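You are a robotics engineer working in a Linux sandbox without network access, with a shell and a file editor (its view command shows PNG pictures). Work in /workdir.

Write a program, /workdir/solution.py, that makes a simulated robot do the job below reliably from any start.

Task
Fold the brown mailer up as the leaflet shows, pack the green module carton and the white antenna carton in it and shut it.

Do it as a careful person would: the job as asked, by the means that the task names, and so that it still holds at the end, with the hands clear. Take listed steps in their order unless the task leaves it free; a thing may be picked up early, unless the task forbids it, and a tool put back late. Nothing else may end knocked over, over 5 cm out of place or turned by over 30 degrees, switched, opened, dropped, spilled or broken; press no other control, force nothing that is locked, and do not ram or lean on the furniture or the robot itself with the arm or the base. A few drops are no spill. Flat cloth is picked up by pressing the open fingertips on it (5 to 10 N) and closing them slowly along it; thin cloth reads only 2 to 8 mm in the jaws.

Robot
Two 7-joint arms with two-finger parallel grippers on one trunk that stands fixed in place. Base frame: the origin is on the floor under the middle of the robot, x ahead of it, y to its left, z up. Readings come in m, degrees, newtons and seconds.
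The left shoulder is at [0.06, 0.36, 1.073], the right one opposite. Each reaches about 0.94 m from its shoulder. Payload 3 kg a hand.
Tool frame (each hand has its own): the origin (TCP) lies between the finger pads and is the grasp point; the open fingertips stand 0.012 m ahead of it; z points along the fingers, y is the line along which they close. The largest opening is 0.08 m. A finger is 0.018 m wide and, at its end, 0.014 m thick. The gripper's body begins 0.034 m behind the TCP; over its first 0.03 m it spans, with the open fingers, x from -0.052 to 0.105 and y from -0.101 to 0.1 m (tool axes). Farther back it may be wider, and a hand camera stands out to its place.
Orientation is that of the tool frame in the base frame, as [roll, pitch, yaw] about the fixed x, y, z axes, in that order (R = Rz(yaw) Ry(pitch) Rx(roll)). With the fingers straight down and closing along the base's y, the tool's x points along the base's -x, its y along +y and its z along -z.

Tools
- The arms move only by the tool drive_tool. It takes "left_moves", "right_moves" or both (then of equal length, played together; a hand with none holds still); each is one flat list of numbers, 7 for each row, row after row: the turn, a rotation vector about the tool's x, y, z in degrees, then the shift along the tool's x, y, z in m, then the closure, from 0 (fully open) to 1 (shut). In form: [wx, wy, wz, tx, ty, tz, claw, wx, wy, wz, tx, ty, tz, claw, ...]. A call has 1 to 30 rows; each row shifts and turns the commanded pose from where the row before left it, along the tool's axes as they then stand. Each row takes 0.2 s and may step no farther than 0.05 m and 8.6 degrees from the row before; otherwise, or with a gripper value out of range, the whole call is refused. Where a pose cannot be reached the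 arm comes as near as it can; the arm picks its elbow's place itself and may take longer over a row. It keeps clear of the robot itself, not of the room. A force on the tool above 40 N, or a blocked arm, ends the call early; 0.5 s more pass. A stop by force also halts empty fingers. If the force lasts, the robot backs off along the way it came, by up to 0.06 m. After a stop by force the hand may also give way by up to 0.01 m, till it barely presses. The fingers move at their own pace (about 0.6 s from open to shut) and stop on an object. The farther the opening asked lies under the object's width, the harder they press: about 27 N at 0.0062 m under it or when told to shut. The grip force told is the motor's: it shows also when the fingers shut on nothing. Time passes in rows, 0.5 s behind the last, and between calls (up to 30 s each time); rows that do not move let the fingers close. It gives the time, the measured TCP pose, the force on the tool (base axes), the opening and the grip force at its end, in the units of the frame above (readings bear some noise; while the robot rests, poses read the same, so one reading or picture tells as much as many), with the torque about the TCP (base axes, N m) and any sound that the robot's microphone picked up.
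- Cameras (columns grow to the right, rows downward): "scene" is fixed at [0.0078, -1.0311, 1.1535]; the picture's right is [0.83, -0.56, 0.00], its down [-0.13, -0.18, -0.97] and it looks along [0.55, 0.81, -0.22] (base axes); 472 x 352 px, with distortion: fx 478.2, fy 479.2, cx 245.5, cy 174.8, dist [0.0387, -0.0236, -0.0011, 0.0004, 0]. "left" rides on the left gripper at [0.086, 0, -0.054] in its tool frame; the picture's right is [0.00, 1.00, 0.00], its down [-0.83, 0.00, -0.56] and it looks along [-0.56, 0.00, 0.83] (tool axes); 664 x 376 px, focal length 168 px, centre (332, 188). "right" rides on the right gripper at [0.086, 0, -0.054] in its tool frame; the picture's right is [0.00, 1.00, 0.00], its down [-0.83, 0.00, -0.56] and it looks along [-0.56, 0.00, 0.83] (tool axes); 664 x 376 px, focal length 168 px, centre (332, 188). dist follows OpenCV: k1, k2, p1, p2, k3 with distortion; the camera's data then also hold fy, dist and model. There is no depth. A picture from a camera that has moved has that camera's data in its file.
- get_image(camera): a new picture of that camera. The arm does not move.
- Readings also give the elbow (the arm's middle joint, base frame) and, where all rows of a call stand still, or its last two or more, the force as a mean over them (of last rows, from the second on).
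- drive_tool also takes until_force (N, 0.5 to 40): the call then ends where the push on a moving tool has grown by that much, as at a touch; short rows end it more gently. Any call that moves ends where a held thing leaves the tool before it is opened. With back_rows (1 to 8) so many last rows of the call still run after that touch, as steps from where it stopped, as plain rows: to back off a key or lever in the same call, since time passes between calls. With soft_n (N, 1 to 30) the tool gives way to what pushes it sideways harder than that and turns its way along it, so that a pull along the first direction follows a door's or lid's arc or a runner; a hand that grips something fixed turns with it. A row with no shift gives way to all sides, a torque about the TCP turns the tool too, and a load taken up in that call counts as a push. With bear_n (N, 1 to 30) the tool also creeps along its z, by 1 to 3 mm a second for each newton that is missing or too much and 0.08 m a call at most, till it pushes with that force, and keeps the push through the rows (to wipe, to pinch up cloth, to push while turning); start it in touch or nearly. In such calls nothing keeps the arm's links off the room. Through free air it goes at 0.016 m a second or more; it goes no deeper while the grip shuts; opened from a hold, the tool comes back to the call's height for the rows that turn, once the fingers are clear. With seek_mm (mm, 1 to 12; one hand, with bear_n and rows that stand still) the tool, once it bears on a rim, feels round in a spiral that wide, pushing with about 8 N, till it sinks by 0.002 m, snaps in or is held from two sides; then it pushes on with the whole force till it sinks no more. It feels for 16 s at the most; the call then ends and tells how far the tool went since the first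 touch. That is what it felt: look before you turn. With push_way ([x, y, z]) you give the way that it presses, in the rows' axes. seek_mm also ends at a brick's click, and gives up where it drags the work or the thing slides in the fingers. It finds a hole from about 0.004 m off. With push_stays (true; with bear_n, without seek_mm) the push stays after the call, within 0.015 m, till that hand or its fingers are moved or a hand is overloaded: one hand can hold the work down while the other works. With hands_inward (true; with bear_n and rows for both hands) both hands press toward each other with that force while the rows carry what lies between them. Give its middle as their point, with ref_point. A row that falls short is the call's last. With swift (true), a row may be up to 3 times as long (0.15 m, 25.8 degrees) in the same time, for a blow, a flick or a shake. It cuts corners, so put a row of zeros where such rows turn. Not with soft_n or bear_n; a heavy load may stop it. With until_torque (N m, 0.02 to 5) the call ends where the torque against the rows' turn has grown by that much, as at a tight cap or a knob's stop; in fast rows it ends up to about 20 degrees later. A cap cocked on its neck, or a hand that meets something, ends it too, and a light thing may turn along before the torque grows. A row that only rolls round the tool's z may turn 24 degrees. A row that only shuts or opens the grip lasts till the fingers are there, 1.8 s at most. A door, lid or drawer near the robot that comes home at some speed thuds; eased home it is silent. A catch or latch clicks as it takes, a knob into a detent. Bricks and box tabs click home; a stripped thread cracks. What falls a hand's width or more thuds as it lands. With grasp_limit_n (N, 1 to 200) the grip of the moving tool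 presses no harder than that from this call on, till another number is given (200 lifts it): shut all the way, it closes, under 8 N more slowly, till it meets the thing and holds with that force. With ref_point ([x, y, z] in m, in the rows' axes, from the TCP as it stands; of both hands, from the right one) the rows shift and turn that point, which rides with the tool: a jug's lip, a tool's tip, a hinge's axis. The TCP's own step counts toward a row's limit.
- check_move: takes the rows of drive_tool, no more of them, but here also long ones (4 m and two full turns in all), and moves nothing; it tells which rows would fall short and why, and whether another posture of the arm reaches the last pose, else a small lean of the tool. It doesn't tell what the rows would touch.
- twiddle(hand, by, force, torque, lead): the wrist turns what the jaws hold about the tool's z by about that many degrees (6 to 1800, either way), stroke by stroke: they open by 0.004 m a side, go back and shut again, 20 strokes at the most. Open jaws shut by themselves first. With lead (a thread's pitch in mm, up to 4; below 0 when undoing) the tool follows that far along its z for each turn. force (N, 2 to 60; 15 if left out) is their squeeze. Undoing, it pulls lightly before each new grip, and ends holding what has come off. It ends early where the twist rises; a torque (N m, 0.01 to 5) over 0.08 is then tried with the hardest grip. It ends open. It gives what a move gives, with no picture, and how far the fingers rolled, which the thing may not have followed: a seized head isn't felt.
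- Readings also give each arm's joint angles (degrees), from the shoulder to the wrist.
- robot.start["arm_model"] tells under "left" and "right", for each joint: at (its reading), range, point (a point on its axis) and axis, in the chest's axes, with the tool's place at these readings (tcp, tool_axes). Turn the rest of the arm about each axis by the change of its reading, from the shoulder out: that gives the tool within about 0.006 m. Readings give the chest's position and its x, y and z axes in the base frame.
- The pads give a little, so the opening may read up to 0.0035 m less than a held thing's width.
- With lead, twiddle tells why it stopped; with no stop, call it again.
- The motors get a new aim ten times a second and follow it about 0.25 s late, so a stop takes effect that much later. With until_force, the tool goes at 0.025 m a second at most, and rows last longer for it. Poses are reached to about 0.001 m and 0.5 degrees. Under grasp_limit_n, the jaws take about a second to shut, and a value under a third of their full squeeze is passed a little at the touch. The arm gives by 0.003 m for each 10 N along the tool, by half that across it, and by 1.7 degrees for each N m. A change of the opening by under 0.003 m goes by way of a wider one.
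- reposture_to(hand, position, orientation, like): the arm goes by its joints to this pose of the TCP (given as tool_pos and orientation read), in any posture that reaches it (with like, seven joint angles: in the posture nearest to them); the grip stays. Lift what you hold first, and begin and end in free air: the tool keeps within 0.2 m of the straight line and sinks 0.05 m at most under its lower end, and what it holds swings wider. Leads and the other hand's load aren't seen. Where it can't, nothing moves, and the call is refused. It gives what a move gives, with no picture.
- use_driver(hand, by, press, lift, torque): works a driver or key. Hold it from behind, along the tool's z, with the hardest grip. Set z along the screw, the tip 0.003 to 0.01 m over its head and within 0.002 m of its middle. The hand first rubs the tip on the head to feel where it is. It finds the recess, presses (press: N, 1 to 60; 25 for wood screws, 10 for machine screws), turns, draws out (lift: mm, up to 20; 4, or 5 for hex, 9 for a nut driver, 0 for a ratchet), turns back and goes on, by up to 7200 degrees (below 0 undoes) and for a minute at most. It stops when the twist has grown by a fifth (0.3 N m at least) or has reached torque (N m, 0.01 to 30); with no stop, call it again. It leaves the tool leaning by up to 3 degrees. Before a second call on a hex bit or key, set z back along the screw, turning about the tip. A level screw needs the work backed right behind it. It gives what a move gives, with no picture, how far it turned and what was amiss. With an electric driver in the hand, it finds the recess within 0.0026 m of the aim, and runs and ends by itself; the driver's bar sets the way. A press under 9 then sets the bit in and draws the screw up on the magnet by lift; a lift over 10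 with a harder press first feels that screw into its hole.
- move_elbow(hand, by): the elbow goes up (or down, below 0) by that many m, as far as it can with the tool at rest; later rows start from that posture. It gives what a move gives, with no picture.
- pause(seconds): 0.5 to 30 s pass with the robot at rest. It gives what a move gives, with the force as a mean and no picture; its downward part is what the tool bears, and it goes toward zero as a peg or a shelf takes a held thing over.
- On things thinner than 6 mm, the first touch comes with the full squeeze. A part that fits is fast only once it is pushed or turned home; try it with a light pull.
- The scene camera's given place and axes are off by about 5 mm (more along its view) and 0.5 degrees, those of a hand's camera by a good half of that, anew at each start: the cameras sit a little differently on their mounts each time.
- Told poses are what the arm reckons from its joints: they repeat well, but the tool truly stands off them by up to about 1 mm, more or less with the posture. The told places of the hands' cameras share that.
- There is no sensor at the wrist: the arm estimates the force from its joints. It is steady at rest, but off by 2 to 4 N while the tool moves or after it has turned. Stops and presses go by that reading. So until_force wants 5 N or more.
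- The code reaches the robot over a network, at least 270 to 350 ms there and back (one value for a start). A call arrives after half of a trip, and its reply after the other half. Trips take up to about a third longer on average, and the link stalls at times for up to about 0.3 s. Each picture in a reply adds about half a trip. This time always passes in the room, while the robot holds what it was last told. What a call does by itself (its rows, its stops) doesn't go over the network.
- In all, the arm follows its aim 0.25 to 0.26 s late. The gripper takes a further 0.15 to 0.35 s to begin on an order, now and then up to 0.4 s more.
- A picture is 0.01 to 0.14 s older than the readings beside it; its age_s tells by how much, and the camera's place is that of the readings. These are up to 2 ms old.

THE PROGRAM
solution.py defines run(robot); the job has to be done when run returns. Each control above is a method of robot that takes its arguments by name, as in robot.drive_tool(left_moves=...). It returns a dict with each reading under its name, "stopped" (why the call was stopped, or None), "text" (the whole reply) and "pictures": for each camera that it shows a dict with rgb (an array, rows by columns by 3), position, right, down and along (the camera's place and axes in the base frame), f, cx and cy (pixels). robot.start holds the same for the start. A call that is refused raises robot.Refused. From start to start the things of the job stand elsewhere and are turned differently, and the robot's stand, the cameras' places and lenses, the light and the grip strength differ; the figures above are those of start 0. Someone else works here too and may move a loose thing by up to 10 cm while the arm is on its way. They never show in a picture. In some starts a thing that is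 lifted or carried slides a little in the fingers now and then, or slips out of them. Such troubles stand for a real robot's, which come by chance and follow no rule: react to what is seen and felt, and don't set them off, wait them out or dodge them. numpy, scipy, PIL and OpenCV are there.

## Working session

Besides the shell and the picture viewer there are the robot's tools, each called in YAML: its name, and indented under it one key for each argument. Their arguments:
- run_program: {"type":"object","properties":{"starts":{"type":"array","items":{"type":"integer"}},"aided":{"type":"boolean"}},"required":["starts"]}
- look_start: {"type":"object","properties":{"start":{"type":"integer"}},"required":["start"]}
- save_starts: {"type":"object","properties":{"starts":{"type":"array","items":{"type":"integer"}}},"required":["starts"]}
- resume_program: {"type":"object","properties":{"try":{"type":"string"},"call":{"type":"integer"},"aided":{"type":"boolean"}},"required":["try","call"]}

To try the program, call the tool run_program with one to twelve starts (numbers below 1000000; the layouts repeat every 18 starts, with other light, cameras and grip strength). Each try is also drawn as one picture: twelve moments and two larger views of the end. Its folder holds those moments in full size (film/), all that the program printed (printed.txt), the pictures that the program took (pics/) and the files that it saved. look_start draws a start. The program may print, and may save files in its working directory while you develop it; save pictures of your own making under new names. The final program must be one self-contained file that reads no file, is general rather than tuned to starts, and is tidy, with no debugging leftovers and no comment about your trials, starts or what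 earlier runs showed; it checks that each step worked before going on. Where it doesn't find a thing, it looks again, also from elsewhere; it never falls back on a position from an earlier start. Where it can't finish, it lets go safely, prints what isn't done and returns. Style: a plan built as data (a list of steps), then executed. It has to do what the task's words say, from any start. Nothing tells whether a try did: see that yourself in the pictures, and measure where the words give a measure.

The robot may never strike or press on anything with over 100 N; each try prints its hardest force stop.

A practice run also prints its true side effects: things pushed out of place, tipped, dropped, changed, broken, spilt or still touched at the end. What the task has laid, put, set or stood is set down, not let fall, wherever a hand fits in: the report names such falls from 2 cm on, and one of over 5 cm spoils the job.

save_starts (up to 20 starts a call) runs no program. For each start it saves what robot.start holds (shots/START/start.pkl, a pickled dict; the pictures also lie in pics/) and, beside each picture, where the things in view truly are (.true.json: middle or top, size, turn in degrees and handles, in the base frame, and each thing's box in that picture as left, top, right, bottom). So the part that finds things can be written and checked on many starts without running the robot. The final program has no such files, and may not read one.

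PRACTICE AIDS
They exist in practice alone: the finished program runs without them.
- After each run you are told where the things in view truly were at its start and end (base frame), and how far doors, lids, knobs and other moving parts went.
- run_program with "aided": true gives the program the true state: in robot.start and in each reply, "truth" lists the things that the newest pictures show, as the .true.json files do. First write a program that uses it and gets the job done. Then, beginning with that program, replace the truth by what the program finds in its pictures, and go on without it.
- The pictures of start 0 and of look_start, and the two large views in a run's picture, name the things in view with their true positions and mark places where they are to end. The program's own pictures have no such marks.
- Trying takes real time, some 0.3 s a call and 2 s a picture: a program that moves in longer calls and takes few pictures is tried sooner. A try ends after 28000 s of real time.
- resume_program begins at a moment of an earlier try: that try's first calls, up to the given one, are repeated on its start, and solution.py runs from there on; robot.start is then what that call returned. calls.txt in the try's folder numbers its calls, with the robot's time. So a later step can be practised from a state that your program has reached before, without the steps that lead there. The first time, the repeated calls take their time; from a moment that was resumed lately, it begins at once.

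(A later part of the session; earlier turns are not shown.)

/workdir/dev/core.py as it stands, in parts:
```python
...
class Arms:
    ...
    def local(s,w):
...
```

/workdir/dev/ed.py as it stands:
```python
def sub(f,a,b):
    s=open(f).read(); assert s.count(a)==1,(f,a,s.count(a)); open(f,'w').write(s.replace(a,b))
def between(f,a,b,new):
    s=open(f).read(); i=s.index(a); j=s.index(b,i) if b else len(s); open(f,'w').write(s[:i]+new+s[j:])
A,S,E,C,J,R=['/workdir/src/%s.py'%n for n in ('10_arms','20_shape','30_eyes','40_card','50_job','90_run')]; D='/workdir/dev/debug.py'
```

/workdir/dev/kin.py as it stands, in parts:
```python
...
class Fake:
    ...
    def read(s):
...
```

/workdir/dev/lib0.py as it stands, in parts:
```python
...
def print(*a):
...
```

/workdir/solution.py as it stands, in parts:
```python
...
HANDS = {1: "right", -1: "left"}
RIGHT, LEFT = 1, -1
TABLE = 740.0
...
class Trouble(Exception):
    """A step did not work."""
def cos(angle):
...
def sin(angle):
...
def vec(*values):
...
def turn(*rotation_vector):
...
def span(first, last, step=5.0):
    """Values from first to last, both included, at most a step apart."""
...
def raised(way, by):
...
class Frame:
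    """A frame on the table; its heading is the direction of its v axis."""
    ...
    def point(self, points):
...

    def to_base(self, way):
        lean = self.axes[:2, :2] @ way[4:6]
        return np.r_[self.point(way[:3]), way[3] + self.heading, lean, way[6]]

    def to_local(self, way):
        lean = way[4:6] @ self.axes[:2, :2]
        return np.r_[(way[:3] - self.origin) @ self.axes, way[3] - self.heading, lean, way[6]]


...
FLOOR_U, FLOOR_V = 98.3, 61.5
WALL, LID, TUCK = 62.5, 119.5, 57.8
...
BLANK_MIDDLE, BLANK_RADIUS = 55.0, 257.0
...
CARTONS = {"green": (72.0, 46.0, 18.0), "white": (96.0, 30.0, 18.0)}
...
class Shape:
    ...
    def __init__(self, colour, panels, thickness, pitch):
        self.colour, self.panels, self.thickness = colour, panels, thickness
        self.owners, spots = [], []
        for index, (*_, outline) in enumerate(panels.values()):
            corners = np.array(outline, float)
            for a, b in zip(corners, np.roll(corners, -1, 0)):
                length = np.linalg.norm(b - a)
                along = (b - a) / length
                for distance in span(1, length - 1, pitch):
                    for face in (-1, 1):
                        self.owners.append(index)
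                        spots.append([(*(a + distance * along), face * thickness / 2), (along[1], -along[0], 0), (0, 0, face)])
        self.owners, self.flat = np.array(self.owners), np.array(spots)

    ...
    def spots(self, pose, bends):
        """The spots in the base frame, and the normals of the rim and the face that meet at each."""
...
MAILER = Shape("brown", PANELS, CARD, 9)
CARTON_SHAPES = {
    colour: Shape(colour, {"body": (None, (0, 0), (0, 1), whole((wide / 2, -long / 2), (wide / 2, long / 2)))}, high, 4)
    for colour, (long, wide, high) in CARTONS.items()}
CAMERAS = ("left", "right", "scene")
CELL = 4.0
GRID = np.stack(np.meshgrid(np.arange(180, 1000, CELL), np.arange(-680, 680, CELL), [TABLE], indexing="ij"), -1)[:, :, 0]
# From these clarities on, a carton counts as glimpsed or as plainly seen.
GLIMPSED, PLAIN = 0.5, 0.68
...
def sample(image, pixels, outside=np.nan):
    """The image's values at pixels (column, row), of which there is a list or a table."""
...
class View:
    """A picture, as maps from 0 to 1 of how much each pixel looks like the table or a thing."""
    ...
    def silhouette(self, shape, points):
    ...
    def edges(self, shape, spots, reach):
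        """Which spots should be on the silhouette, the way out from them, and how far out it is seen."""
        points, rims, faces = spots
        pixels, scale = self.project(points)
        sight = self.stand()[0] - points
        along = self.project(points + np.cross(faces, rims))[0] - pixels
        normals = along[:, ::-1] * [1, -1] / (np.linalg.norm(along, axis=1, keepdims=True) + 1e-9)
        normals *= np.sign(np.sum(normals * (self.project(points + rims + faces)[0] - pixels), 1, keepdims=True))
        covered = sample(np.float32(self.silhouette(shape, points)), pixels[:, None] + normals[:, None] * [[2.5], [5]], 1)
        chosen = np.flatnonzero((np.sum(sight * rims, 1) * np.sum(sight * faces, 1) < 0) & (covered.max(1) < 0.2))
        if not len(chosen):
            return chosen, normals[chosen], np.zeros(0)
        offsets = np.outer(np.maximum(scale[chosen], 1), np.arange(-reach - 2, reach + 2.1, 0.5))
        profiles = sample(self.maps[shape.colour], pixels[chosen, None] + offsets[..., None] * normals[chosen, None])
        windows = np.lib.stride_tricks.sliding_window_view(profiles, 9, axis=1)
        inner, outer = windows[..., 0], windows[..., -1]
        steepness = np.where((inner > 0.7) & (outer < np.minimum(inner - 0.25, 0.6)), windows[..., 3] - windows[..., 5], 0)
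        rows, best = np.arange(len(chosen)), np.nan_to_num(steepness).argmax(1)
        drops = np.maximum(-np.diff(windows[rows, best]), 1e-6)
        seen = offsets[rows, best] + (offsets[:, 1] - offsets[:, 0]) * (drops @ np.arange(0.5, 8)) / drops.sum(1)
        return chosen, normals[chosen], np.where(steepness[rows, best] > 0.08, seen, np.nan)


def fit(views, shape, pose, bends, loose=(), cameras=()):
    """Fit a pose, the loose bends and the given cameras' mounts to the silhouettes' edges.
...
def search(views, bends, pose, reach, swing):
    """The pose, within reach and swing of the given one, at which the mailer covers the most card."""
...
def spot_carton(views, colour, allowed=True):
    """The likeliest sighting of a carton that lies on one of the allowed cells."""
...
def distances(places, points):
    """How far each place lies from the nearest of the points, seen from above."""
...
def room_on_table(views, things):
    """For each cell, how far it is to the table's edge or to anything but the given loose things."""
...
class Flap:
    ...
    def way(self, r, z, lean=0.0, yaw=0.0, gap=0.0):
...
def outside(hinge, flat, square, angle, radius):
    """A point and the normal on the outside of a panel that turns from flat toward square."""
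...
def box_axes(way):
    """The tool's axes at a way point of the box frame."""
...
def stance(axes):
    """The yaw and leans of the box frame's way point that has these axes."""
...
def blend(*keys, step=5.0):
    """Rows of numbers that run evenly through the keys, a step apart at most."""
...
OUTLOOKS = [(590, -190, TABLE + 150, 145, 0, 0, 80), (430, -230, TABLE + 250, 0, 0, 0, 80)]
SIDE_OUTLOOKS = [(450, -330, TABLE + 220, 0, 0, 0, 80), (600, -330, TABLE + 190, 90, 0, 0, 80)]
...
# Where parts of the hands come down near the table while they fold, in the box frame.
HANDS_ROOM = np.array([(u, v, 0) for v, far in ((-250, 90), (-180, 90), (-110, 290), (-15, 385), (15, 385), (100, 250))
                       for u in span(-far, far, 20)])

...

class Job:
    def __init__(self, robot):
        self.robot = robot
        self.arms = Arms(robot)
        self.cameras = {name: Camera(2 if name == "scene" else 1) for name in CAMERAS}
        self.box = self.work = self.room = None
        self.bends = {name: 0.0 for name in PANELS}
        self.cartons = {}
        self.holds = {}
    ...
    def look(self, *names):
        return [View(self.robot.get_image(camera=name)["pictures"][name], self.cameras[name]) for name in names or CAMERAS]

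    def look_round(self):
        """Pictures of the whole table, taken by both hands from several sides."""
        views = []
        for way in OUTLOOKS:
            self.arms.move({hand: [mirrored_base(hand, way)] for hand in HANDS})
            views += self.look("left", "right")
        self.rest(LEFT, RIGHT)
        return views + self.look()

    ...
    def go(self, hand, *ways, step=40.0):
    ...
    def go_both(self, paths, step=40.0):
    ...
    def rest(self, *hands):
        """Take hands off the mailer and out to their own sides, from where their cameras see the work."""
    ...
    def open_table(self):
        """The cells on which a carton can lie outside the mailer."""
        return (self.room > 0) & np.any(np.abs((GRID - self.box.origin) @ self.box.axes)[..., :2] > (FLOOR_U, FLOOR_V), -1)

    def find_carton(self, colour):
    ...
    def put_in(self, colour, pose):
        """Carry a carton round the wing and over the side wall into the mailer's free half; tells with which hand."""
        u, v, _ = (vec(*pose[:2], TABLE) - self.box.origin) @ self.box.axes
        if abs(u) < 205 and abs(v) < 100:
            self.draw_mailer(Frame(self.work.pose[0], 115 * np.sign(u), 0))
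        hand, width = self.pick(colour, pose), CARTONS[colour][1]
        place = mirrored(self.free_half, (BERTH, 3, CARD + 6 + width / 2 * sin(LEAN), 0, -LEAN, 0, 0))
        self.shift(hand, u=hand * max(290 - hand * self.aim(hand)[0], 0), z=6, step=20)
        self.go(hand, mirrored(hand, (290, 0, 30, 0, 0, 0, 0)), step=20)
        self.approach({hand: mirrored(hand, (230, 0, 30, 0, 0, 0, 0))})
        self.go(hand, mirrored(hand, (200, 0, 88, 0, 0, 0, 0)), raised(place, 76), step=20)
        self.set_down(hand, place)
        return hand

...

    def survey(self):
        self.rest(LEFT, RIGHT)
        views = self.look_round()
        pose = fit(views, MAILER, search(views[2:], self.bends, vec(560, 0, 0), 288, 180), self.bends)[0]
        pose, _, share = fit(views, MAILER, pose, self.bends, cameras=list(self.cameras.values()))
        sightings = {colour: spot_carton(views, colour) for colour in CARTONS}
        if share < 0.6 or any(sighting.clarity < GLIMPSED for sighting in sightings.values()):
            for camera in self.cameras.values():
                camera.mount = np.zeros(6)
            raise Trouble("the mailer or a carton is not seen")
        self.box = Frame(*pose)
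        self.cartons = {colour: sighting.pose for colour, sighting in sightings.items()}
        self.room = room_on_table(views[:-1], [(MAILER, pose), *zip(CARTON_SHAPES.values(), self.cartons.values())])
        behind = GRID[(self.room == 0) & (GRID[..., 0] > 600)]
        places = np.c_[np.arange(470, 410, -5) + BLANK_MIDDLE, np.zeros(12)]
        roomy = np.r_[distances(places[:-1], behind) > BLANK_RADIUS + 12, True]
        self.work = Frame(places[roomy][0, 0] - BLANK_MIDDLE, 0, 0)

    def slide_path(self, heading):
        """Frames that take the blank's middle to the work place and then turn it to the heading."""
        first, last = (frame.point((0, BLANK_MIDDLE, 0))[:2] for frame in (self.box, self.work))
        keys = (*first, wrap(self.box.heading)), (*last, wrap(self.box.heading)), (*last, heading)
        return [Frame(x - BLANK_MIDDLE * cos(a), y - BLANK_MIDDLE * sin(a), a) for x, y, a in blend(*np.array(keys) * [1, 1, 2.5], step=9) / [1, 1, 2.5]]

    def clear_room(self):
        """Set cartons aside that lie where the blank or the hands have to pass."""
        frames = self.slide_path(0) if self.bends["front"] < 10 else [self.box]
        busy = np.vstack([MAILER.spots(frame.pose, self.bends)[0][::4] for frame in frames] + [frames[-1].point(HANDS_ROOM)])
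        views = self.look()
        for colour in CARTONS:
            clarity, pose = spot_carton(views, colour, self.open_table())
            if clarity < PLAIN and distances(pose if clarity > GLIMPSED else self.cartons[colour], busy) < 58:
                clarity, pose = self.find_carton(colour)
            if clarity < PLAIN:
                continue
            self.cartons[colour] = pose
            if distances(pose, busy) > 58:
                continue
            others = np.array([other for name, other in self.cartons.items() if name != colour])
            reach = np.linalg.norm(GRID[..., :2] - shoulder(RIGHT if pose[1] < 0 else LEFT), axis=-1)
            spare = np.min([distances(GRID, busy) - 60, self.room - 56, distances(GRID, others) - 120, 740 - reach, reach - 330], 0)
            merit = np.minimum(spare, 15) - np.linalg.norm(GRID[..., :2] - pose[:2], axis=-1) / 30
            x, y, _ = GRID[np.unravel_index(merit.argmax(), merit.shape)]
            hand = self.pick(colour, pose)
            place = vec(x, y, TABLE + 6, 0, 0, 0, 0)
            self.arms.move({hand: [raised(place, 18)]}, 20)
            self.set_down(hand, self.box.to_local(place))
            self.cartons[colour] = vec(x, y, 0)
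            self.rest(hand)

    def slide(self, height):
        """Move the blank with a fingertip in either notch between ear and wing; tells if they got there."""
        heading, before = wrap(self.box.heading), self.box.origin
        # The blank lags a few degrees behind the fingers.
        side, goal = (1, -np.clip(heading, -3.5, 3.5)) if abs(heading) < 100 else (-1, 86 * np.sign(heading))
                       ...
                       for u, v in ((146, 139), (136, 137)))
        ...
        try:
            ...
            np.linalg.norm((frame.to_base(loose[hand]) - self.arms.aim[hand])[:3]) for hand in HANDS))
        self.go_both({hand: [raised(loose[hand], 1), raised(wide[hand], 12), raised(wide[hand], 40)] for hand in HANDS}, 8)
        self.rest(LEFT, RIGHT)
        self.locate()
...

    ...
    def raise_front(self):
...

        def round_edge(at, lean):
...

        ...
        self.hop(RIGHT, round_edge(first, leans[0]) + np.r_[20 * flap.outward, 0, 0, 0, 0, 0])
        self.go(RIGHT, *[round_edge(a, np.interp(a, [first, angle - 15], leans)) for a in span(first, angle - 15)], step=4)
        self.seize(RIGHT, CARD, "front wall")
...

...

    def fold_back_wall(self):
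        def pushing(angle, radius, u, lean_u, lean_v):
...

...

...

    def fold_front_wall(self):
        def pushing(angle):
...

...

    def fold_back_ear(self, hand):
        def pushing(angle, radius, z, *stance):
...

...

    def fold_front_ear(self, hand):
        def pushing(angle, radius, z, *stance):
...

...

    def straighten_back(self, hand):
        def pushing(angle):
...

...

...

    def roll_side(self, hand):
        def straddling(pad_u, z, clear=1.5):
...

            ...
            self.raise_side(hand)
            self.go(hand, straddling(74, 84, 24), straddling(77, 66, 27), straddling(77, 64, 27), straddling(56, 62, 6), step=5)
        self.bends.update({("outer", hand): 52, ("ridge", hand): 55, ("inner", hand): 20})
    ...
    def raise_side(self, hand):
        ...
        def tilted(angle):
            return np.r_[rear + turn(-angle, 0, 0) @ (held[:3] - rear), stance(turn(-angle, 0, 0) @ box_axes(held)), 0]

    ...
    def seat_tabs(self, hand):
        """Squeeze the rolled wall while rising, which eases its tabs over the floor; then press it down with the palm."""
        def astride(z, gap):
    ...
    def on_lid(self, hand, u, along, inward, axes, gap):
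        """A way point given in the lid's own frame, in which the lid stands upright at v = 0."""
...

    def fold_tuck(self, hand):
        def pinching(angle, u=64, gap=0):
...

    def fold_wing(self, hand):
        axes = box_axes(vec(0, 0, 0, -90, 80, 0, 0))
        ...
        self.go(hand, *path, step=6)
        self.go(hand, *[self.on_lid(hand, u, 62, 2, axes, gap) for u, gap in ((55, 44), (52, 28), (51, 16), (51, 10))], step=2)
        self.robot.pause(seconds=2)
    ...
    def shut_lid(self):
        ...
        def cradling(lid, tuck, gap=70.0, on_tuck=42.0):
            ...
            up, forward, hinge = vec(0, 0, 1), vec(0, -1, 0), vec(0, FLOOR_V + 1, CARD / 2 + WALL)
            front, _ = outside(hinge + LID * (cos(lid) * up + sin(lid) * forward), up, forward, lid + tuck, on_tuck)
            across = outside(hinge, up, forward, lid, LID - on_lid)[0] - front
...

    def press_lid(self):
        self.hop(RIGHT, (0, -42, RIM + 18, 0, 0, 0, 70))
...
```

```bash
cd /workdir && cat > /tmp/e.py <<'E'
exec(open('dev/ed.py').read())
sub(S,'''                along = (b - a) / length
''','''                along = (b - a) / length
                rim = along[1], -along[0], 0
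''')
sub(S,'(along[1], -along[0], 0), (0, 0, face)])','rim, (0, 0, face)])')
sub(E,'GRID = np.stack(np.meshgrid(np.arange(180, 1000, CELL), np.arange(-680, 680, CELL), [TABLE], indexing="ij"), -1)[:, :, 0]',
 'GRID = np.stack(np.mgrid[180:1000:CELL, -680:680:CELL, TABLE:TABLE + 1], -1)[:, :, 0]')
sub(E,'''        covered = sample(np.float32(self.silhouette(shape, points)), pixels[:, None] + normals[:, None] * [[2.5], [5]], 1)
''','''        beside = pixels[:, None] + normals[:, None] * [[2.5], [5]]
        covered = sample(np.float32(self.silhouette(shape, points)), beside, 1)
''')
sub(E,'''        steepness = np.where((inner > 0.7) & (outer < np.minimum(inner - 0.25, 0.6)), windows[..., 3] - windows[..., 5], 0)
''','''        falling = (inner > 0.7) & (outer < np.minimum(inner - 0.25, 0.6))
        steepness = np.where(falling, windows[..., 3] - windows[..., 5], 0)
''')
sub(J,'''HANDS_ROOM = np.array([(u, v, 0) for v, far in (''','''HANDS_ROOM = np.array([(u, v, 0)
                       for v, far in (''')
sub(J,'''        return [View(self.robot.get_image(camera=name)["pictures"][name], self.cameras[name]) for name in names or CAMERAS]
''','''        return [View(self.robot.get_image(camera=name)["pictures"][name], self.cameras[name])
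                for name in names or CAMERAS]
''')
sub(J,'def look_round(self):','def look_round(self, outlooks):'); sub(J,'for way in OUTLOOKS:','for way in outlooks:')
sub(J,'''        return (self.room > 0) & np.any(np.abs((GRID - self.box.origin) @ self.box.axes)[..., :2] > (FLOOR_U, FLOOR_V), -1)
''','''        return (self.room > 0) & np.any(np.abs(self.box.local(GRID)[..., :2]) > (FLOOR_U, FLOOR_V), -1)
''')
sub(J,'(vec(*pose[:2], TABLE) - self.box.origin) @ self.box.axes','self.box.local(vec(*pose[:2], TABLE))')
sub(A,'''    def to_base(self, way):''','''    def local(self, points):
        return (points - self.origin) @ self.axes

    def to_base(self, way):''')
sub(A,'np.r_[(way[:3] - self.origin) @ self.axes, way[3]','np.r_[self.local(way[:3]), way[3]')
between(J,'    def survey(self):','        behind = GRID','''    def survey(self):
        """Find the blank and the cartons, learn the cameras' mounts from the blank and choose a work place."""
        self.rest(LEFT, RIGHT)
        for outlooks in (OUTLOOKS, OUTLOOKS + SIDE_OUTLOOKS):
            for camera in self.cameras.values():
                camera.mount = np.zeros(6)
            views = self.look_round(outlooks)
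            pose = fit(views, MAILER, search(views[2:], self.bends, vec(560, 0, 0), 288, 180), self.bends)[0]
            pose, _, share = fit(views, MAILER, pose, self.bends, cameras=list(self.cameras.values()))
            sightings = {colour: spot_carton(views, colour) for colour in CARTONS}
            if share > 0.6 and all(sighting.clarity > GLIMPSED for sighting in sightings.values()):
                break
        else:
            raise Trouble("the mailer or a carton is not seen")
        self.box = Frame(*pose)
        self.cartons = {colour: sighting.pose for colour, sighting in sightings.items()}
        self.room = room_on_table(views[:-1], [(MAILER, pose), *zip(CARTON_SHAPES.values(), self.cartons.values())])
''')
between(J,'        return [Frame(x - BLANK_MIDDLE','        views = self.look()\n        for colour in CARTONS','''        poses = blend(*np.array(keys) * [1, 1, 2.5], step=9) / [1, 1, 2.5]
        return [Frame(x - BLANK_MIDDLE * cos(a), y - BLANK_MIDDLE * sin(a), a) for x, y, a in poses]

    def clear_room(self):
        """Set cartons aside that lie where the blank or the hands have to pass."""
        frames = self.slide_path(0) if self.bends["front"] < 10 else [self.box]
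        swept = [MAILER.spots(frame.pose, self.bends)[0][::4] for frame in frames]
        busy = np.vstack([*swept, frames[-1].point(HANDS_ROOM)])
''')
sub(J,'distances(GRID, others) - 120, 740 - reach','distances(GRID, others) - 120,\n                            740 - reach')
sub(J,'''        self.go_both({hand: [raised(loose[hand], 1), raised(wide[hand], 12), raised(wide[hand], 40)] for hand in HANDS}, 8)''',
'''        self.go_both({hand: [raised(loose[hand], 1), raised(wide[hand], 12), raised(wide[hand], 40)]
                      for hand in HANDS}, 8)''')
sub(J,'''        self.go(RIGHT, *[round_edge(a, np.interp(a, [first, angle - 15], leans)) for a in span(first, angle - 15)], step=4)''',
'''        ends = first, angle - 15
        self.go(RIGHT, *[round_edge(a, np.interp(a, ends, leans)) for a in span(*ends)], step=4)''')
sub(J,'''            return np.r_[rear + turn(-angle, 0, 0) @ (held[:3] - rear), stance(turn(-angle, 0, 0) @ box_axes(held)), 0]''',
'''            tilt = turn(-angle, 0, 0)
            return np.r_[rear + tilt @ (held[:3] - rear), stance(tilt @ box_axes(held)), 0]''')
sub(J,'''            self.go(hand, straddling(74, 84, 24), straddling(77, 66, 27), straddling(77, 64, 27), straddling(56, 62, 6), step=5)''',
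'''            keys = (74, 84, 24), (77, 66, 27), (77, 64, 27), (56, 62, 6)
            self.go(hand, *[straddling(*key) for key in keys], step=5)''')
sub(J,'"""Squeeze the rolled wall while rising, which eases its tabs over the floor; then press it down with the palm."""','"""Squeeze the rolled wall while rising, to ease its tabs over the floor; press it down with the palm."""')
sub(J,'''            front, _ = outside(hinge + LID * (cos(lid) * up + sin(lid) * forward), up, forward, lid + tuck, on_tuck)''',
'''            corner = hinge + LID * (cos(lid) * up + sin(lid) * forward)
            front, _ = outside(corner, up, forward, lid + tuck, on_tuck)''')
sub(J,'''        self.go(hand, *[self.on_lid(hand, u, 62, 2, axes, gap) for u, gap in ((55, 44), (52, 28), (51, 16), (51, 10))], step=2)''',
'''        squeeze = (55, 44), (52, 28), (51, 16), (51, 10)
        self.go(hand, *[self.on_lid(hand, u, 62, 2, axes, gap) for u, gap in squeeze], step=2)''')
for head,doc in {
 'class Job:':None,
 '    def fold_back_wall(self):':'Bend the back wall far over and hold it there, so that it springs back to upright.',
 '    def fold_front_wall(self):':'Bend the front wall far over and hold it there, so that it springs back to upright.',
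 '    def fold_back_ear(self, hand):':'Push the ear round against the back wall, from where it springs back to square.',
 '    def fold_front_ear(self, hand):':'Push the ear round against the front wall, from where it springs back to square.',
 '    def straighten_back(self, hand):':'Push the back wall, which the ears have bent backward, upright again.',
 '    def roll_side(self, hand):':'Raise a side wall and, with the jaws astride it, bend its inner half down into the box.',
 '    def fold_tuck(self, hand):':'Pinch the tuck flap from the side and turn it about its crease.',
 '    def fold_wing(self, hand):':'Push the wing round with one finger and squeeze it against the lid.',
 '    def press_lid(self):':"Press the lid's front edge down till it is level with the walls.",
}.items():
    sub(J,head+'\n',head+'\n'+('        """%s"""\n'%doc if doc else '    """What is known about the things on the table, and the steps that work on them."""\n\n'))
E
python3 /tmp/e.py && python3 dev/build.py final && awk 'length>120{print FILENAME":"FNR": "$0}' src/*.py; python3 - <<'E'
import numpy as np,importlib.util
sp=importlib.util.spec_from_file_location('s','/workdir/solution.py'); m=importlib.util.module_from_spec(sp); sp.loader.exec_module(m)
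old=np.stack(np.meshgrid(np.arange(180, 1000, 4.), np.arange(-680, 680, 4.), [740.], indexing="ij"), -1)[:, :, 0]
print(old.shape==m.GRID.shape and np.allclose(old,m.GRID))
E
grep -n -i -E "truth|open\(|pickle|debug|trial|start" solution.py; grep -n "#" solution.py; python3 dev/dry.py 470 2>&1 | tail -5; cp -r src bak/src075; cp solution.py bak/final075.py
```

```text
True
1018:        start, crease = self.aim(RIGHT), np.r_[flap.crease, CARD / 2]
1019:        self.go(RIGHT, *[np.r_[crease + turn(-a, 0, 0) @ (start[:3] - crease), start[3:5], start[5] + a, 0]
159:        # Card that merely shifts between the jaws is reported as lost, too.
184:# The mailer's creases and edges when it lies flat.
273:# From these clarities on, a carton counts as glimpsed or as plainly seen.
557:# Cartons go this far from the middle; leaning by this much, the hand's wide body clears the side wall.
562:# Where parts of the hands come down near the table while they fold, in the box frame.
586:    # Looking.
623:    # Moves in the box frame.
718:    # Holding the mailer.
757:    # Handling the cartons.
861:    # The steps.
923:        # The blank lags a few degrees behind the fingers.
1088:        # The push bends the back wall forward; easing off once lets it spring back before the wrist passes the wing.
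1307:        # The lid leads, so that its spring keeps the tuck from sliding under the finger; at 48 degrees
1308:        # the tuck's edge still swings clear over the front wall.
1329:# After trouble in a step, its panels are looked at anew and the plan goes back by so many steps.
  File "/workdir/dev/dry.py", line 21, in <module>
    s.action(j,*s.arguments); o.append('%d:%s'%(i,tell(r)))
    ~~~~~~~~^^^^^^^^^^^^^^^^
  File "<string>", line 1231, in pack
Trouble: the green carton is not seen in the mailer
```

run_program:
  starts: [1006,1007,1008,1009,1010,1011,1012,1013,1014,1015,1016,1017]

```text
start 1006: the program ran to its end; ended at 991 s after 443 calls; force stops 0; side effects: none; picture: runs/075_start1006/film.png
truly, at the start (base frame, m): brown mailer middle [0.527, 0.043, 0.741], turned -133.0 degrees; green module carton middle [0.734, 0.329, 0.749], turned -116.0 degrees; brown mailer inside top [0.529, 0.04, 0.743], turned -133.0 degrees; white antenna carton middle [0.637, -0.385, 0.749], turned -20.0 degrees; brown mailer right lid wing middle [0.586, -0.165, 0.741], turned to 0.0 degrees (shut 90.0, open 0.0); brown mailer tuck flap middle [0.724, -0.144, 0.741], turned to -0.0 degrees (shut 90.0, open 0.0); brown mailer right back ear middle [0.509, -0.109, 0.741], turned to 0.0 degrees (shut 90.0, open 0.0); brown mailer lid middle [0.661, -0.084, 0.741], turned to 0.0 degrees (shut 90.0, open 0.0); brown mailer back wall middle [0.594, -0.021, 0.741], turned to -0.0 degrees (shut 90.0, open 0.0); brown mailer right wall top middle [0.413, -0.077, 0.741], turned to 0.0 degrees (shut 90.0, open 0.0); brown mailer right outer wall middle [0.437, -0.052, 0.741], turned to 0.0 degrees (shut 90.0, open 0.0); brown mailer right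 inner wall middle [0.39, -0.102, 0.741], turned to 0.0 degrees (shut 90.0, open 0.0); red test plug middle [0.659, -0.5, 0.746], turned 90.0 degrees; brown mailer left lid wing middle [0.737, -0.004, 0.741], turned to 0.0 degrees (shut 90.0, open 0.0); red test plug middle [0.659, -0.54, 0.746], turned 90.0 degrees; brown mailer left back ear middle [0.677, 0.069, 0.741], turned to 0.0 degrees (shut 90.0, open 0.0)
truly, at the end (base frame, m): brown mailer left wall top middle [0.467, 0.112, 0.805], turned to 88.5 degrees (shut 90.0, open 0.0); blue test plug middle [0.659, 0.455, 0.746], turned 90.0 degrees; brown mailer left outer wall middle [0.467, 0.115, 0.773], turned to 89.6 degrees (shut 90.0, open 0.0); brown mailer left inner wall middle [0.467, 0.108, 0.774], turned to 90.9 degrees (shut 90.0, open 0.0); brown mailer right wall top middle [0.471, -0.079, 0.805], turned to 87.7 degrees (shut 90.0, open 0.0); blue test plug middle [0.659, 0.495, 0.746], turned 90.0 degrees; brown mailer right outer wall middle [0.471, -0.082, 0.773], turned to 89.6 degrees (shut 90.0, open 0.0); red test plug middle [0.659, -0.5, 0.746], turned 90.0 degrees; brown mailer right inner wall middle [0.471, -0.075, 0.774], turned to 91.6 degrees (shut 90.0, open 0.0); grey test plug middle [0.659, 0.515, 0.746], turned 90.0 degrees; red test plug middle [0.659, -0.54, 0.746], turned 90.0 degrees; grey test plug middle [0.659, 0.555, 0.746], turned 90.0 degrees; brown mailer back wall middle [0.53, 0.018, 0.773], turned to 91.2 degrees (shut 90.0, open 0.0); brown mailer lid middle [0.469, 0.017, 0.802], turned to 91.0 degrees (shut 90.0, open 0.0); yellow test plug middle [0.659, -0.56, 0.746], turned 90.0 degrees; blue test lead middle [0.78, 0.475, 0.743]
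truly, parts that move: brown mailer right lid wing turns from 90 (shut) to 0 (open) degrees: 0 at the start, -1.5 to 172 on the way, 98.4 at the end; brown mailer tuck flap turns from 90 (shut) to 0 (open) degrees: -0 at the start, -1.9 to 113.9 on the way, 88.6 at the end; brown mailer right back ear turns from 90 (shut) to 0 (open) degrees: 0 at the start, -41.3 to 172 on the way, 89.6 at the end; brown mailer lid turns from 90 (shut) to 0 (open) degrees: 0 at the start, -2 to 91 on the way, 91 at the end; brown mailer back wall turns from 90 (shut) to 0 (open) degrees: -0 at the start, -0 to 151.2 on the way, 91.2 at the end; brown mailer right wall top turns from 90 (shut) to 0 (open) degrees: 0 at the start, -0.5 to 98.6 on the way, 87.7 at the end; brown mailer right outer wall turns from 90 (shut) to 0 (open) degrees: 0 at the start, 0 to 90.7 on the way, 89.6 at the end; brown mailer right inner wall turns from 90 (shut) to 0 (open) degrees: 0 at the start, -0.1 to 110.2 on the way, 91.6 at the end
The mailer is folded, packed and shut.

start 1007: the program ran to its end; ended at 996 s after 443 calls; force stops 0; side effects: none; picture: runs/075_start1007/film.png
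truly, at the start (base frame, m): brown mailer middle [0.553, 0.015, 0.741], turned -115.0 degrees; green module carton middle [0.656, 0.349, 0.749], turned 47.0 degrees; brown mailer inside top [0.557, 0.014, 0.743], turned -115.0 degrees; white antenna carton middle [0.557, -0.29, 0.749], turned -49.0 degrees; brown mailer left front ear middle [0.521, 0.165, 0.741], turned to -0.0 degrees (shut 90.0, open 0.0); brown mailer left wall top middle [0.622, 0.165, 0.741], turned to 0.0 degrees (shut 90.0, open 0.0); brown mailer left inner wall middle [0.636, 0.197, 0.741], turned to 0.0 degrees (shut 90.0, open 0.0); brown mailer left outer wall middle [0.607, 0.134, 0.741], turned to 0.0 degrees (shut 90.0, open 0.0); brown mailer front wall middle [0.469, 0.054, 0.741], turned to 0.0 degrees (shut 90.0, open 0.0); brown mailer left back ear middle [0.688, 0.089, 0.741], turned to 0.0 degrees (shut 90.0, open 0.0); brown mailer right lid wing middle [0.676, -0.162, 0.741], turned to 0.0 degrees (shut 90.0, open 0.0); brown mailer right back ear middle [0.586, -0.134, 0.741], turned to 0.0 degrees (shut 90.0, open 0.0); brown mailer right inner wall middle [0.47, -0.166, 0.741], turned to 0.0 degrees (shut 90.0, open 0.0); brown mailer right wall top middle [0.485, -0.135, 0.741], turned to 0.0 degrees (shut 90.0, open 0.0); brown mailer back wall middle [0.638, -0.023, 0.741], turned to -0.0 degrees (shut 90.0, open 0.0); red test plug middle [0.709, -0.5, 0.746], turned 90.0 degrees
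truly, at the end (base frame, m): brown mailer left wall top middle [0.468, 0.114, 0.804], turned to 90.6 degrees (shut 90.0, open 0.0); brown mailer left outer wall middle [0.468, 0.117, 0.773], turned to 89.6 degrees (shut 90.0, open 0.0); brown mailer left inner wall middle [0.468, 0.11, 0.773], turned to 88.8 degrees (shut 90.0, open 0.0); brown mailer right wall top middle [0.472, -0.077, 0.805], turned to 89.0 degrees (shut 90.0, open 0.0); blue test plug middle [0.709, 0.455, 0.746], turned 90.0 degrees; brown mailer right outer wall middle [0.472, -0.08, 0.773], turned to 89.6 degrees (shut 90.0, open 0.0); blue test plug middle [0.709, 0.495, 0.746], turned 90.0 degrees; grey test plug middle [0.709, 0.515, 0.746], turned 90.0 degrees; brown mailer back wall middle [0.531, 0.02, 0.773], turned to 91.2 degrees (shut 90.0, open 0.0); brown mailer lid middle [0.47, 0.019, 0.802], turned to 91.0 degrees (shut 90.0, open 0.0); grey test plug middle [0.709, 0.555, 0.746], turned 90.0 degrees; black test plug middle [0.709, 0.575, 0.746], turned 90.0 degrees; brown mailer front wall middle [0.408, 0.017, 0.773], turned to 89.1 degrees (shut 90.0, open 0.0); blue test lead middle [0.83, 0.475, 0.743]; black test plug middle [0.709, 0.615, 0.746], turned 90.0 degrees; red test lead middle [0.831, -0.52, 0.743]
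truly, parts that move: brown mailer left front ear turns from 90 (shut) to 0 (open) degrees: -0 at the start, -49.5 to 172 on the way, 89.5 at the end; brown mailer left wall top turns from 90 (shut) to 0 (open) degrees: 0 at the start, -0.5 to 98.7 on the way, 90.6 at the end; brown mailer left inner wall turns from 90 (shut) to 0 (open) degrees: 0 at the start, 0 to 109 on the way, 88.8 at the end; brown mailer left outer wall turns from 90 (shut) to 0 (open) degrees: 0 at the start, -3 to 90.6 on the way, 89.6 at the end; brown mailer front wall turns from 90 (shut) to 0 (open) degrees: 0 at the start, -4.1 to 153.7 on the way, 89.1 at the end; brown mailer left back ear turns from 90 (shut) to 0 (open) degrees: 0 at the start, -39.7 to 172 on the way, 90 at the end; brown mailer right lid wing turns from 90 (shut) to 0 (open) degrees: 0 at the start, -1.5 to 172 on the way, 97 at the end; brown mailer right back ear turns from 90 (shut) to 0 (open) degrees: 0 at the start, -39.7 to 172 on the way, 89.5 at the end
Trouble in 'make room': the white carton is not under the hand
The mailer is folded, packed and shut.

start 1008: the program ran to its end; ended at 932 s after 418 calls; force stops 0; side effects: none; picture: runs/075_start1008/film.png
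truly, at the start (base frame, m): brown mailer middle [0.443, 0.05, 0.741], turned -77.0 degrees; green module carton middle [0.665, 0.307, 0.749], turned -151.0 degrees; brown mailer inside top [0.447, 0.051, 0.743], turned -77.0 degrees; white antenna carton middle [0.76, -0.343, 0.749], turned 175.0 degrees; brown mailer left inner wall middle [0.396, 0.244, 0.741], turned to 0.0 degrees (shut 90.0, open 0.0); brown mailer left wall top middle [0.404, 0.21, 0.741], turned to 0.0 degrees (shut 90.0, open 0.0); brown mailer right inner wall middle [0.489, -0.144, 0.741], turned to 0.0 degrees (shut 90.0, open 0.0); brown mailer left back ear middle [0.503, 0.19, 0.741], turned to 0.0 degrees (shut 90.0, open 0.0); brown mailer left outer wall middle [0.413, 0.176, 0.741], turned to 0.0 degrees (shut 90.0, open 0.0); brown mailer right wall top middle [0.481, -0.11, 0.741], turned to 0.0 degrees (shut 90.0, open 0.0); brown mailer right back ear middle [0.56, -0.048, 0.741], turned to 0.0 degrees (shut 90.0, open 0.0); brown mailer right outer wall middle [0.473, -0.076, 0.741], turned to 0.0 degrees (shut 90.0, open 0.0); brown mailer left lid wing middle [0.597, 0.201, 0.741], turned to 0.0 degrees (shut 90.0, open 0.0); brown mailer left front ear middle [0.325, 0.148, 0.741], turned to -0.0 degrees (shut 90.0, open 0.0); brown mailer right lid wing middle [0.649, -0.014, 0.741], turned to 0.0 degrees (shut 90.0, open 0.0); brown mailer back wall middle [0.533, 0.072, 0.741], turned to -0.0 degrees (shut 90.0, open 0.0)
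truly, at the end (base frame, m): red test plug middle [0.609, -0.45, 0.746], turned 90.0 degrees; brown mailer left wall top middle [0.471, 0.099, 0.805], turned to 89.6 degrees (shut 90.0, open 0.0); brown mailer right wall top middle [0.464, -0.091, 0.805], turned to 88.6 degrees (shut 90.0, open 0.0); red test plug middle [0.609, -0.49, 0.746], turned 90.0 degrees; brown mailer left outer wall middle [0.472, 0.103, 0.773], turned to 89.6 degrees (shut 90.0, open 0.0); brown mailer left inner wall middle [0.471, 0.095, 0.774], turned to 89.8 degrees (shut 90.0, open 0.0); blue test plug middle [0.609, 0.505, 0.746], turned 90.0 degrees; brown mailer right outer wall middle [0.464, -0.094, 0.773], turned to 89.6 degrees (shut 90.0, open 0.0); yellow test plug middle [0.609, -0.51, 0.746], turned 90.0 degrees; brown mailer right inner wall middle [0.464, -0.087, 0.774], turned to 90.8 degrees (shut 90.0, open 0.0); red test lead middle [0.731, -0.47, 0.743]; blue test plug middle [0.609, 0.545, 0.746], turned 90.0 degrees; yellow test plug middle [0.609, -0.55, 0.746], turned 90.0 degrees; green test plug middle [0.609, -0.57, 0.746], turned 90.0 degrees; blue test lead middle [0.73, 0.525, 0.743]; brown mailer lid middle [0.468, 0.004, 0.802], turned to 91.0 degrees (shut 90.0, open 0.0)
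truly, parts that move: brown mailer left inner wall turns from 90 (shut) to 0 (open) degrees: 0 at the start, 0 to 109.3 on the way, 89.8 at the end; brown mailer left wall top turns from 90 (shut) to 0 (open) degrees: 0 at the start, -0.6 to 98.8 on the way, 89.6 at the end; brown mailer right inner wall turns from 90 (shut) to 0 (open) degrees: 0 at the start, -0.1 to 109.6 on the way, 90.8 at the end; brown mailer left back ear turns from 90 (shut) to 0 (open) degrees: 0 at the start, -42.2 to 172 on the way, 89.7 at the end; brown mailer left outer wall turns from 90 (shut) to 0 (open) degrees: 0 at the start, -3.5 to 90.6 on the way, 89.6 at the end; brown mailer right wall top turns from 90 (shut) to 0 (open) degrees: 0 at the start, -0.6 to 98.7 on the way, 88.6 at the end; brown mailer right back ear turns from 90 (shut) to 0 (open) degrees: 0 at the start, -42.2 to 172 on the way, 89.6 at the end; brown mailer right outer wall turns from 90 (shut) to 0 (open) degrees: 0 at the start, 0 to 90.6 on the way, 89.6 at the end
The mailer is folded, packed and shut.

start 1009: the program ran to its end; ended at 957 s after 429 calls; force stops 0; side effects: none; picture: runs/075_start1009/film.png
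truly, at the start (base frame, m): brown mailer middle [0.418, -0.086, 0.741], turned -128.0 degrees; green module carton middle [0.541, 0.239, 0.749], turned -109.0 degrees; brown mailer inside top [0.422, -0.088, 0.743], turned -128.0 degrees; white antenna carton middle [0.549, -0.38, 0.749], turned -175.0 degrees; brown mailer left inner wall middle [0.541, 0.071, 0.741], turned to 0.0 degrees (shut 90.0, open 0.0); brown mailer left wall top middle [0.52, 0.044, 0.741], turned to 0.0 degrees (shut 90.0, open 0.0); brown mailer left outer wall middle [0.498, 0.017, 0.741], turned to 0.0 degrees (shut 90.0, open 0.0); brown mailer left back ear middle [0.566, -0.045, 0.741], turned to 0.0 degrees (shut 90.0, open 0.0); brown mailer left front ear middle [0.421, 0.067, 0.741], turned to -0.0 degrees (shut 90.0, open 0.0); mailer leaflet middle [0.848, 0.081, 0.873], turned -89.0 degrees; brown mailer tuck flap middle [0.633, -0.253, 0.741], turned to -0.0 degrees (shut 90.0, open 0.0); brown mailer right lid wing middle [0.497, -0.287, 0.741], turned to 0.0 degrees (shut 90.0, open 0.0); red test plug middle [0.559, -0.5, 0.746], turned 90.0 degrees; brown mailer left lid wing middle [0.633, -0.112, 0.741], turned to 0.0 degrees (shut 90.0, open 0.0); brown mailer lid middle [0.564, -0.199, 0.741], turned to 0.0 degrees (shut 90.0, open 0.0); red test plug middle [0.559, -0.54, 0.746], turned 90.0 degrees
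truly, at the end (base frame, m): blue test plug middle [0.559, 0.455, 0.746], turned 90.0 degrees; blue test plug middle [0.559, 0.495, 0.746], turned 90.0 degrees; red test plug middle [0.559, -0.5, 0.746], turned 90.0 degrees; brown mailer right wall top middle [0.436, -0.095, 0.805], turned to 89.4 degrees (shut 90.0, open 0.0); brown mailer left wall top middle [0.429, 0.095, 0.805], turned to 89.4 degrees (shut 90.0, open 0.0); grey test plug middle [0.559, 0.515, 0.746], turned 90.0 degrees; blue test lead middle [0.68, 0.475, 0.743]; brown mailer right outer wall middle [0.437, -0.098, 0.773], turned to 89.6 degrees (shut 90.0, open 0.0); brown mailer left outer wall middle [0.429, 0.098, 0.773], turned to 89.6 degrees (shut 90.0, open 0.0); brown mailer left inner wall middle [0.429, 0.091, 0.774], turned to 90.0 degrees (shut 90.0, open 0.0); red test plug middle [0.559, -0.54, 0.746], turned 90.0 degrees; red test lead middle [0.681, -0.52, 0.743]; grey test plug middle [0.559, 0.555, 0.746], turned 90.0 degrees; grey test lead middle [0.68, 0.535, 0.743]; black test plug middle [0.559, 0.575, 0.746], turned 90.0 degrees; brown mailer back wall middle [0.493, 0.003, 0.773], turned to 91.2 degrees (shut 90.0, open 0.0)
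truly, parts that move: brown mailer left inner wall turns from 90 (shut) to 0 (open) degrees: 0 at the start, 0 to 109 on the way, 90 at the end; brown mailer left wall top turns from 90 (shut) to 0 (open) degrees: 0 at the start, -0.7 to 98.8 on the way, 89.4 at the end; brown mailer left outer wall turns from 90 (shut) to 0 (open) degrees: 0 at the start, -2.9 to 90.6 on the way, 89.6 at the end; brown mailer left back ear turns from 90 (shut) to 0 (open) degrees: 0 at the start, -43.3 to 172 on the way, 89.7 at the end; brown mailer left front ear turns from 90 (shut) to 0 (open) degrees: -0 at the start, -48.2 to 172 on the way, 90 at the end; brown mailer tuck flap turns from 90 (shut) to 0 (open) degrees: -0 at the start, -1.4 to 112.5 on the way, 88.5 at the end; brown mailer right lid wing turns from 90 (shut) to 0 (open) degrees: 0 at the start, -1.5 to 172 on the way, 98.3 at the end; brown mailer left lid wing turns from 90 (shut) to 0 (open) degrees: 0 at the start, -1.5 to 170.2 on the way, 97.9 at the end
The mailer is folded, packed and shut.

start 1010: the program ran to its end; ended at 977 s after 442 calls; force stops 0; side effects: none; picture: runs/075_start1010/film.png
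truly, at the start (base frame, m): brown mailer middle [0.489, -0.092, 0.741], turned -81.0 degrees; green module carton middle [0.684, 0.345, 0.749], turned 178.0 degrees; brown mailer inside top [0.493, -0.091, 0.743], turned -81.0 degrees; white antenna carton middle [0.594, -0.328, 0.749], turned -107.0 degrees; brown mailer right inner wall middle [0.521, -0.288, 0.741], turned to 0.0 degrees (shut 90.0, open 0.0); brown mailer left inner wall middle [0.457, 0.105, 0.741], turned to 0.0 degrees (shut 90.0, open 0.0); brown mailer right wall top middle [0.515, -0.254, 0.741], turned to 0.0 degrees (shut 90.0, open 0.0); brown mailer left wall top middle [0.463, 0.071, 0.741], turned to 0.0 degrees (shut 90.0, open 0.0); brown mailer right outer wall middle [0.51, -0.22, 0.741], turned to 0.0 degrees (shut 90.0, open 0.0); brown mailer right back ear middle [0.599, -0.198, 0.741], turned to 0.0 degrees (shut 90.0, open 0.0); brown mailer left outer wall middle [0.468, 0.037, 0.741], turned to 0.0 degrees (shut 90.0, open 0.0); brown mailer left back ear middle [0.56, 0.044, 0.741], turned to 0.0 degrees (shut 90.0, open 0.0); brown mailer right front ear middle [0.418, -0.227, 0.741], turned to -0.0 degrees (shut 90.0, open 0.0); brown mailer left front ear middle [0.379, 0.015, 0.741], turned to -0.0 degrees (shut 90.0, open 0.0); brown mailer right lid wing middle [0.69, -0.171, 0.741], turned to 0.0 degrees (shut 90.0, open 0.0); brown mailer left lid wing middle [0.654, 0.047, 0.741], turned to 0.0 degrees (shut 90.0, open 0.0)
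truly, at the end (base frame, m): brown mailer middle [0.471, -0.022, 0.741], turned -89.0 degrees; brown mailer right wall top middle [0.473, -0.117, 0.805], turned to 89.0 degrees (shut 90.0, open 0.0); brown mailer right outer wall middle [0.473, -0.12, 0.773], turned to 89.6 degrees (shut 90.0, open 0.0); blue test plug middle [0.659, 0.455, 0.746], turned 90.0 degrees; brown mailer right inner wall middle [0.473, -0.113, 0.774], turned to 90.3 degrees (shut 90.0, open 0.0); brown mailer left wall top middle [0.469, 0.073, 0.805], turned to 88.3 degrees (shut 90.0, open 0.0); blue test plug middle [0.659, 0.495, 0.746], turned 90.0 degrees; brown mailer left outer wall middle [0.469, 0.077, 0.773], turned to 89.6 degrees (shut 90.0, open 0.0); brown mailer left inner wall middle [0.47, 0.07, 0.774], turned to 91.1 degrees (shut 90.0, open 0.0); grey test plug middle [0.659, 0.515, 0.746], turned 90.0 degrees; brown mailer lid middle [0.472, -0.022, 0.802], turned to 91.1 degrees (shut 90.0, open 0.0); brown mailer back wall middle [0.532, -0.021, 0.773], turned to 91.1 degrees (shut 90.0, open 0.0); grey test plug middle [0.659, 0.555, 0.746], turned 90.0 degrees; blue test lead middle [0.78, 0.475, 0.743]; black test plug middle [0.659, 0.575, 0.746], turned 90.0 degrees; brown mailer front wall middle [0.409, -0.023, 0.773], turned to 89.3 degrees (shut 90.0, open 0.0)
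truly, parts that move: brown mailer right inner wall turns from 90 (shut) to 0 (open) degrees: 0 at the start, -0.5 to 109.1 on the way, 90.3 at the end; brown mailer left inner wall turns from 90 (shut) to 0 (open) degrees: 0 at the start, 0 to 109.9 on the way, 91.1 at the end; brown mailer right wall top turns from 90 (shut) to 0 (open) degrees: 0 at the start, -0.6 to 98.9 on the way, 89 at the end; brown mailer left wall top turns from 90 (shut) to 0 (open) degrees: 0 at the start, -0.5 to 98.6 on the way, 88.3 at the end; brown mailer right outer wall turns from 90 (shut) to 0 (open) degrees: 0 at the start, -0.1 to 90.6 on the way, 89.6 at the end; brown mailer right back ear turns from 90 (shut) to 0 (open) degrees: 0 at the start, -44.4 to 172 on the way, 89.6 at the end; brown mailer left outer wall turns from 90 (shut) to 0 (open) degrees: 0 at the start, -3 to 90.6 on the way, 89.6 at the end; brown mailer left back ear turns from 90 (shut) to 0 (open) degrees: 0 at the start, -44.4 to 171.5 on the way, 89.6 at the end
The mailer is folded, packed and shut.

start 1011: the program ran to its end; ended at 991 s after 431 calls; force stops 0; side effects: none; picture: runs/075_start1011/film.png
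truly, at the start (base frame, m): brown mailer middle [0.592, -0.002, 0.741], turned 101.0 degrees; green module carton middle [0.584, 0.344, 0.749], turned 135.0 degrees; brown mailer inside top [0.588, -0.003, 0.743], turned 101.0 degrees; white antenna carton middle [0.583, -0.358, 0.749], turned 163.0 degrees; brown mailer left inner wall middle [0.63, -0.198, 0.741], turned to 0.0 degrees (shut 90.0, open 0.0); brown mailer left wall top middle [0.624, -0.164, 0.741], turned to 0.0 degrees (shut 90.0, open 0.0); brown mailer right inner wall middle [0.554, 0.194, 0.741], turned to 0.0 degrees (shut 90.0, open 0.0); brown mailer left back ear middle [0.525, -0.14, 0.741], turned to 0.0 degrees (shut 90.0, open 0.0); brown mailer left outer wall middle [0.617, -0.13, 0.741], turned to 0.0 degrees (shut 90.0, open 0.0); brown mailer right wall top middle [0.561, 0.16, 0.741], turned to 0.0 degrees (shut 90.0, open 0.0); brown mailer right outer wall middle [0.568, 0.126, 0.741], turned to 0.0 degrees (shut 90.0, open 0.0); brown mailer left lid wing middle [0.431, -0.146, 0.741], turned to 0.0 degrees (shut 90.0, open 0.0); brown mailer right back ear middle [0.479, 0.101, 0.741], turned to 0.0 degrees (shut 90.0, open 0.0); brown mailer right front ear middle [0.659, 0.136, 0.741], turned to -0.0 degrees (shut 90.0, open 0.0); brown mailer left front ear middle [0.706, -0.105, 0.741], turned to -0.0 degrees (shut 90.0, open 0.0); brown mailer back wall middle [0.501, -0.02, 0.741], turned to -0.0 degrees (shut 90.0, open 0.0)
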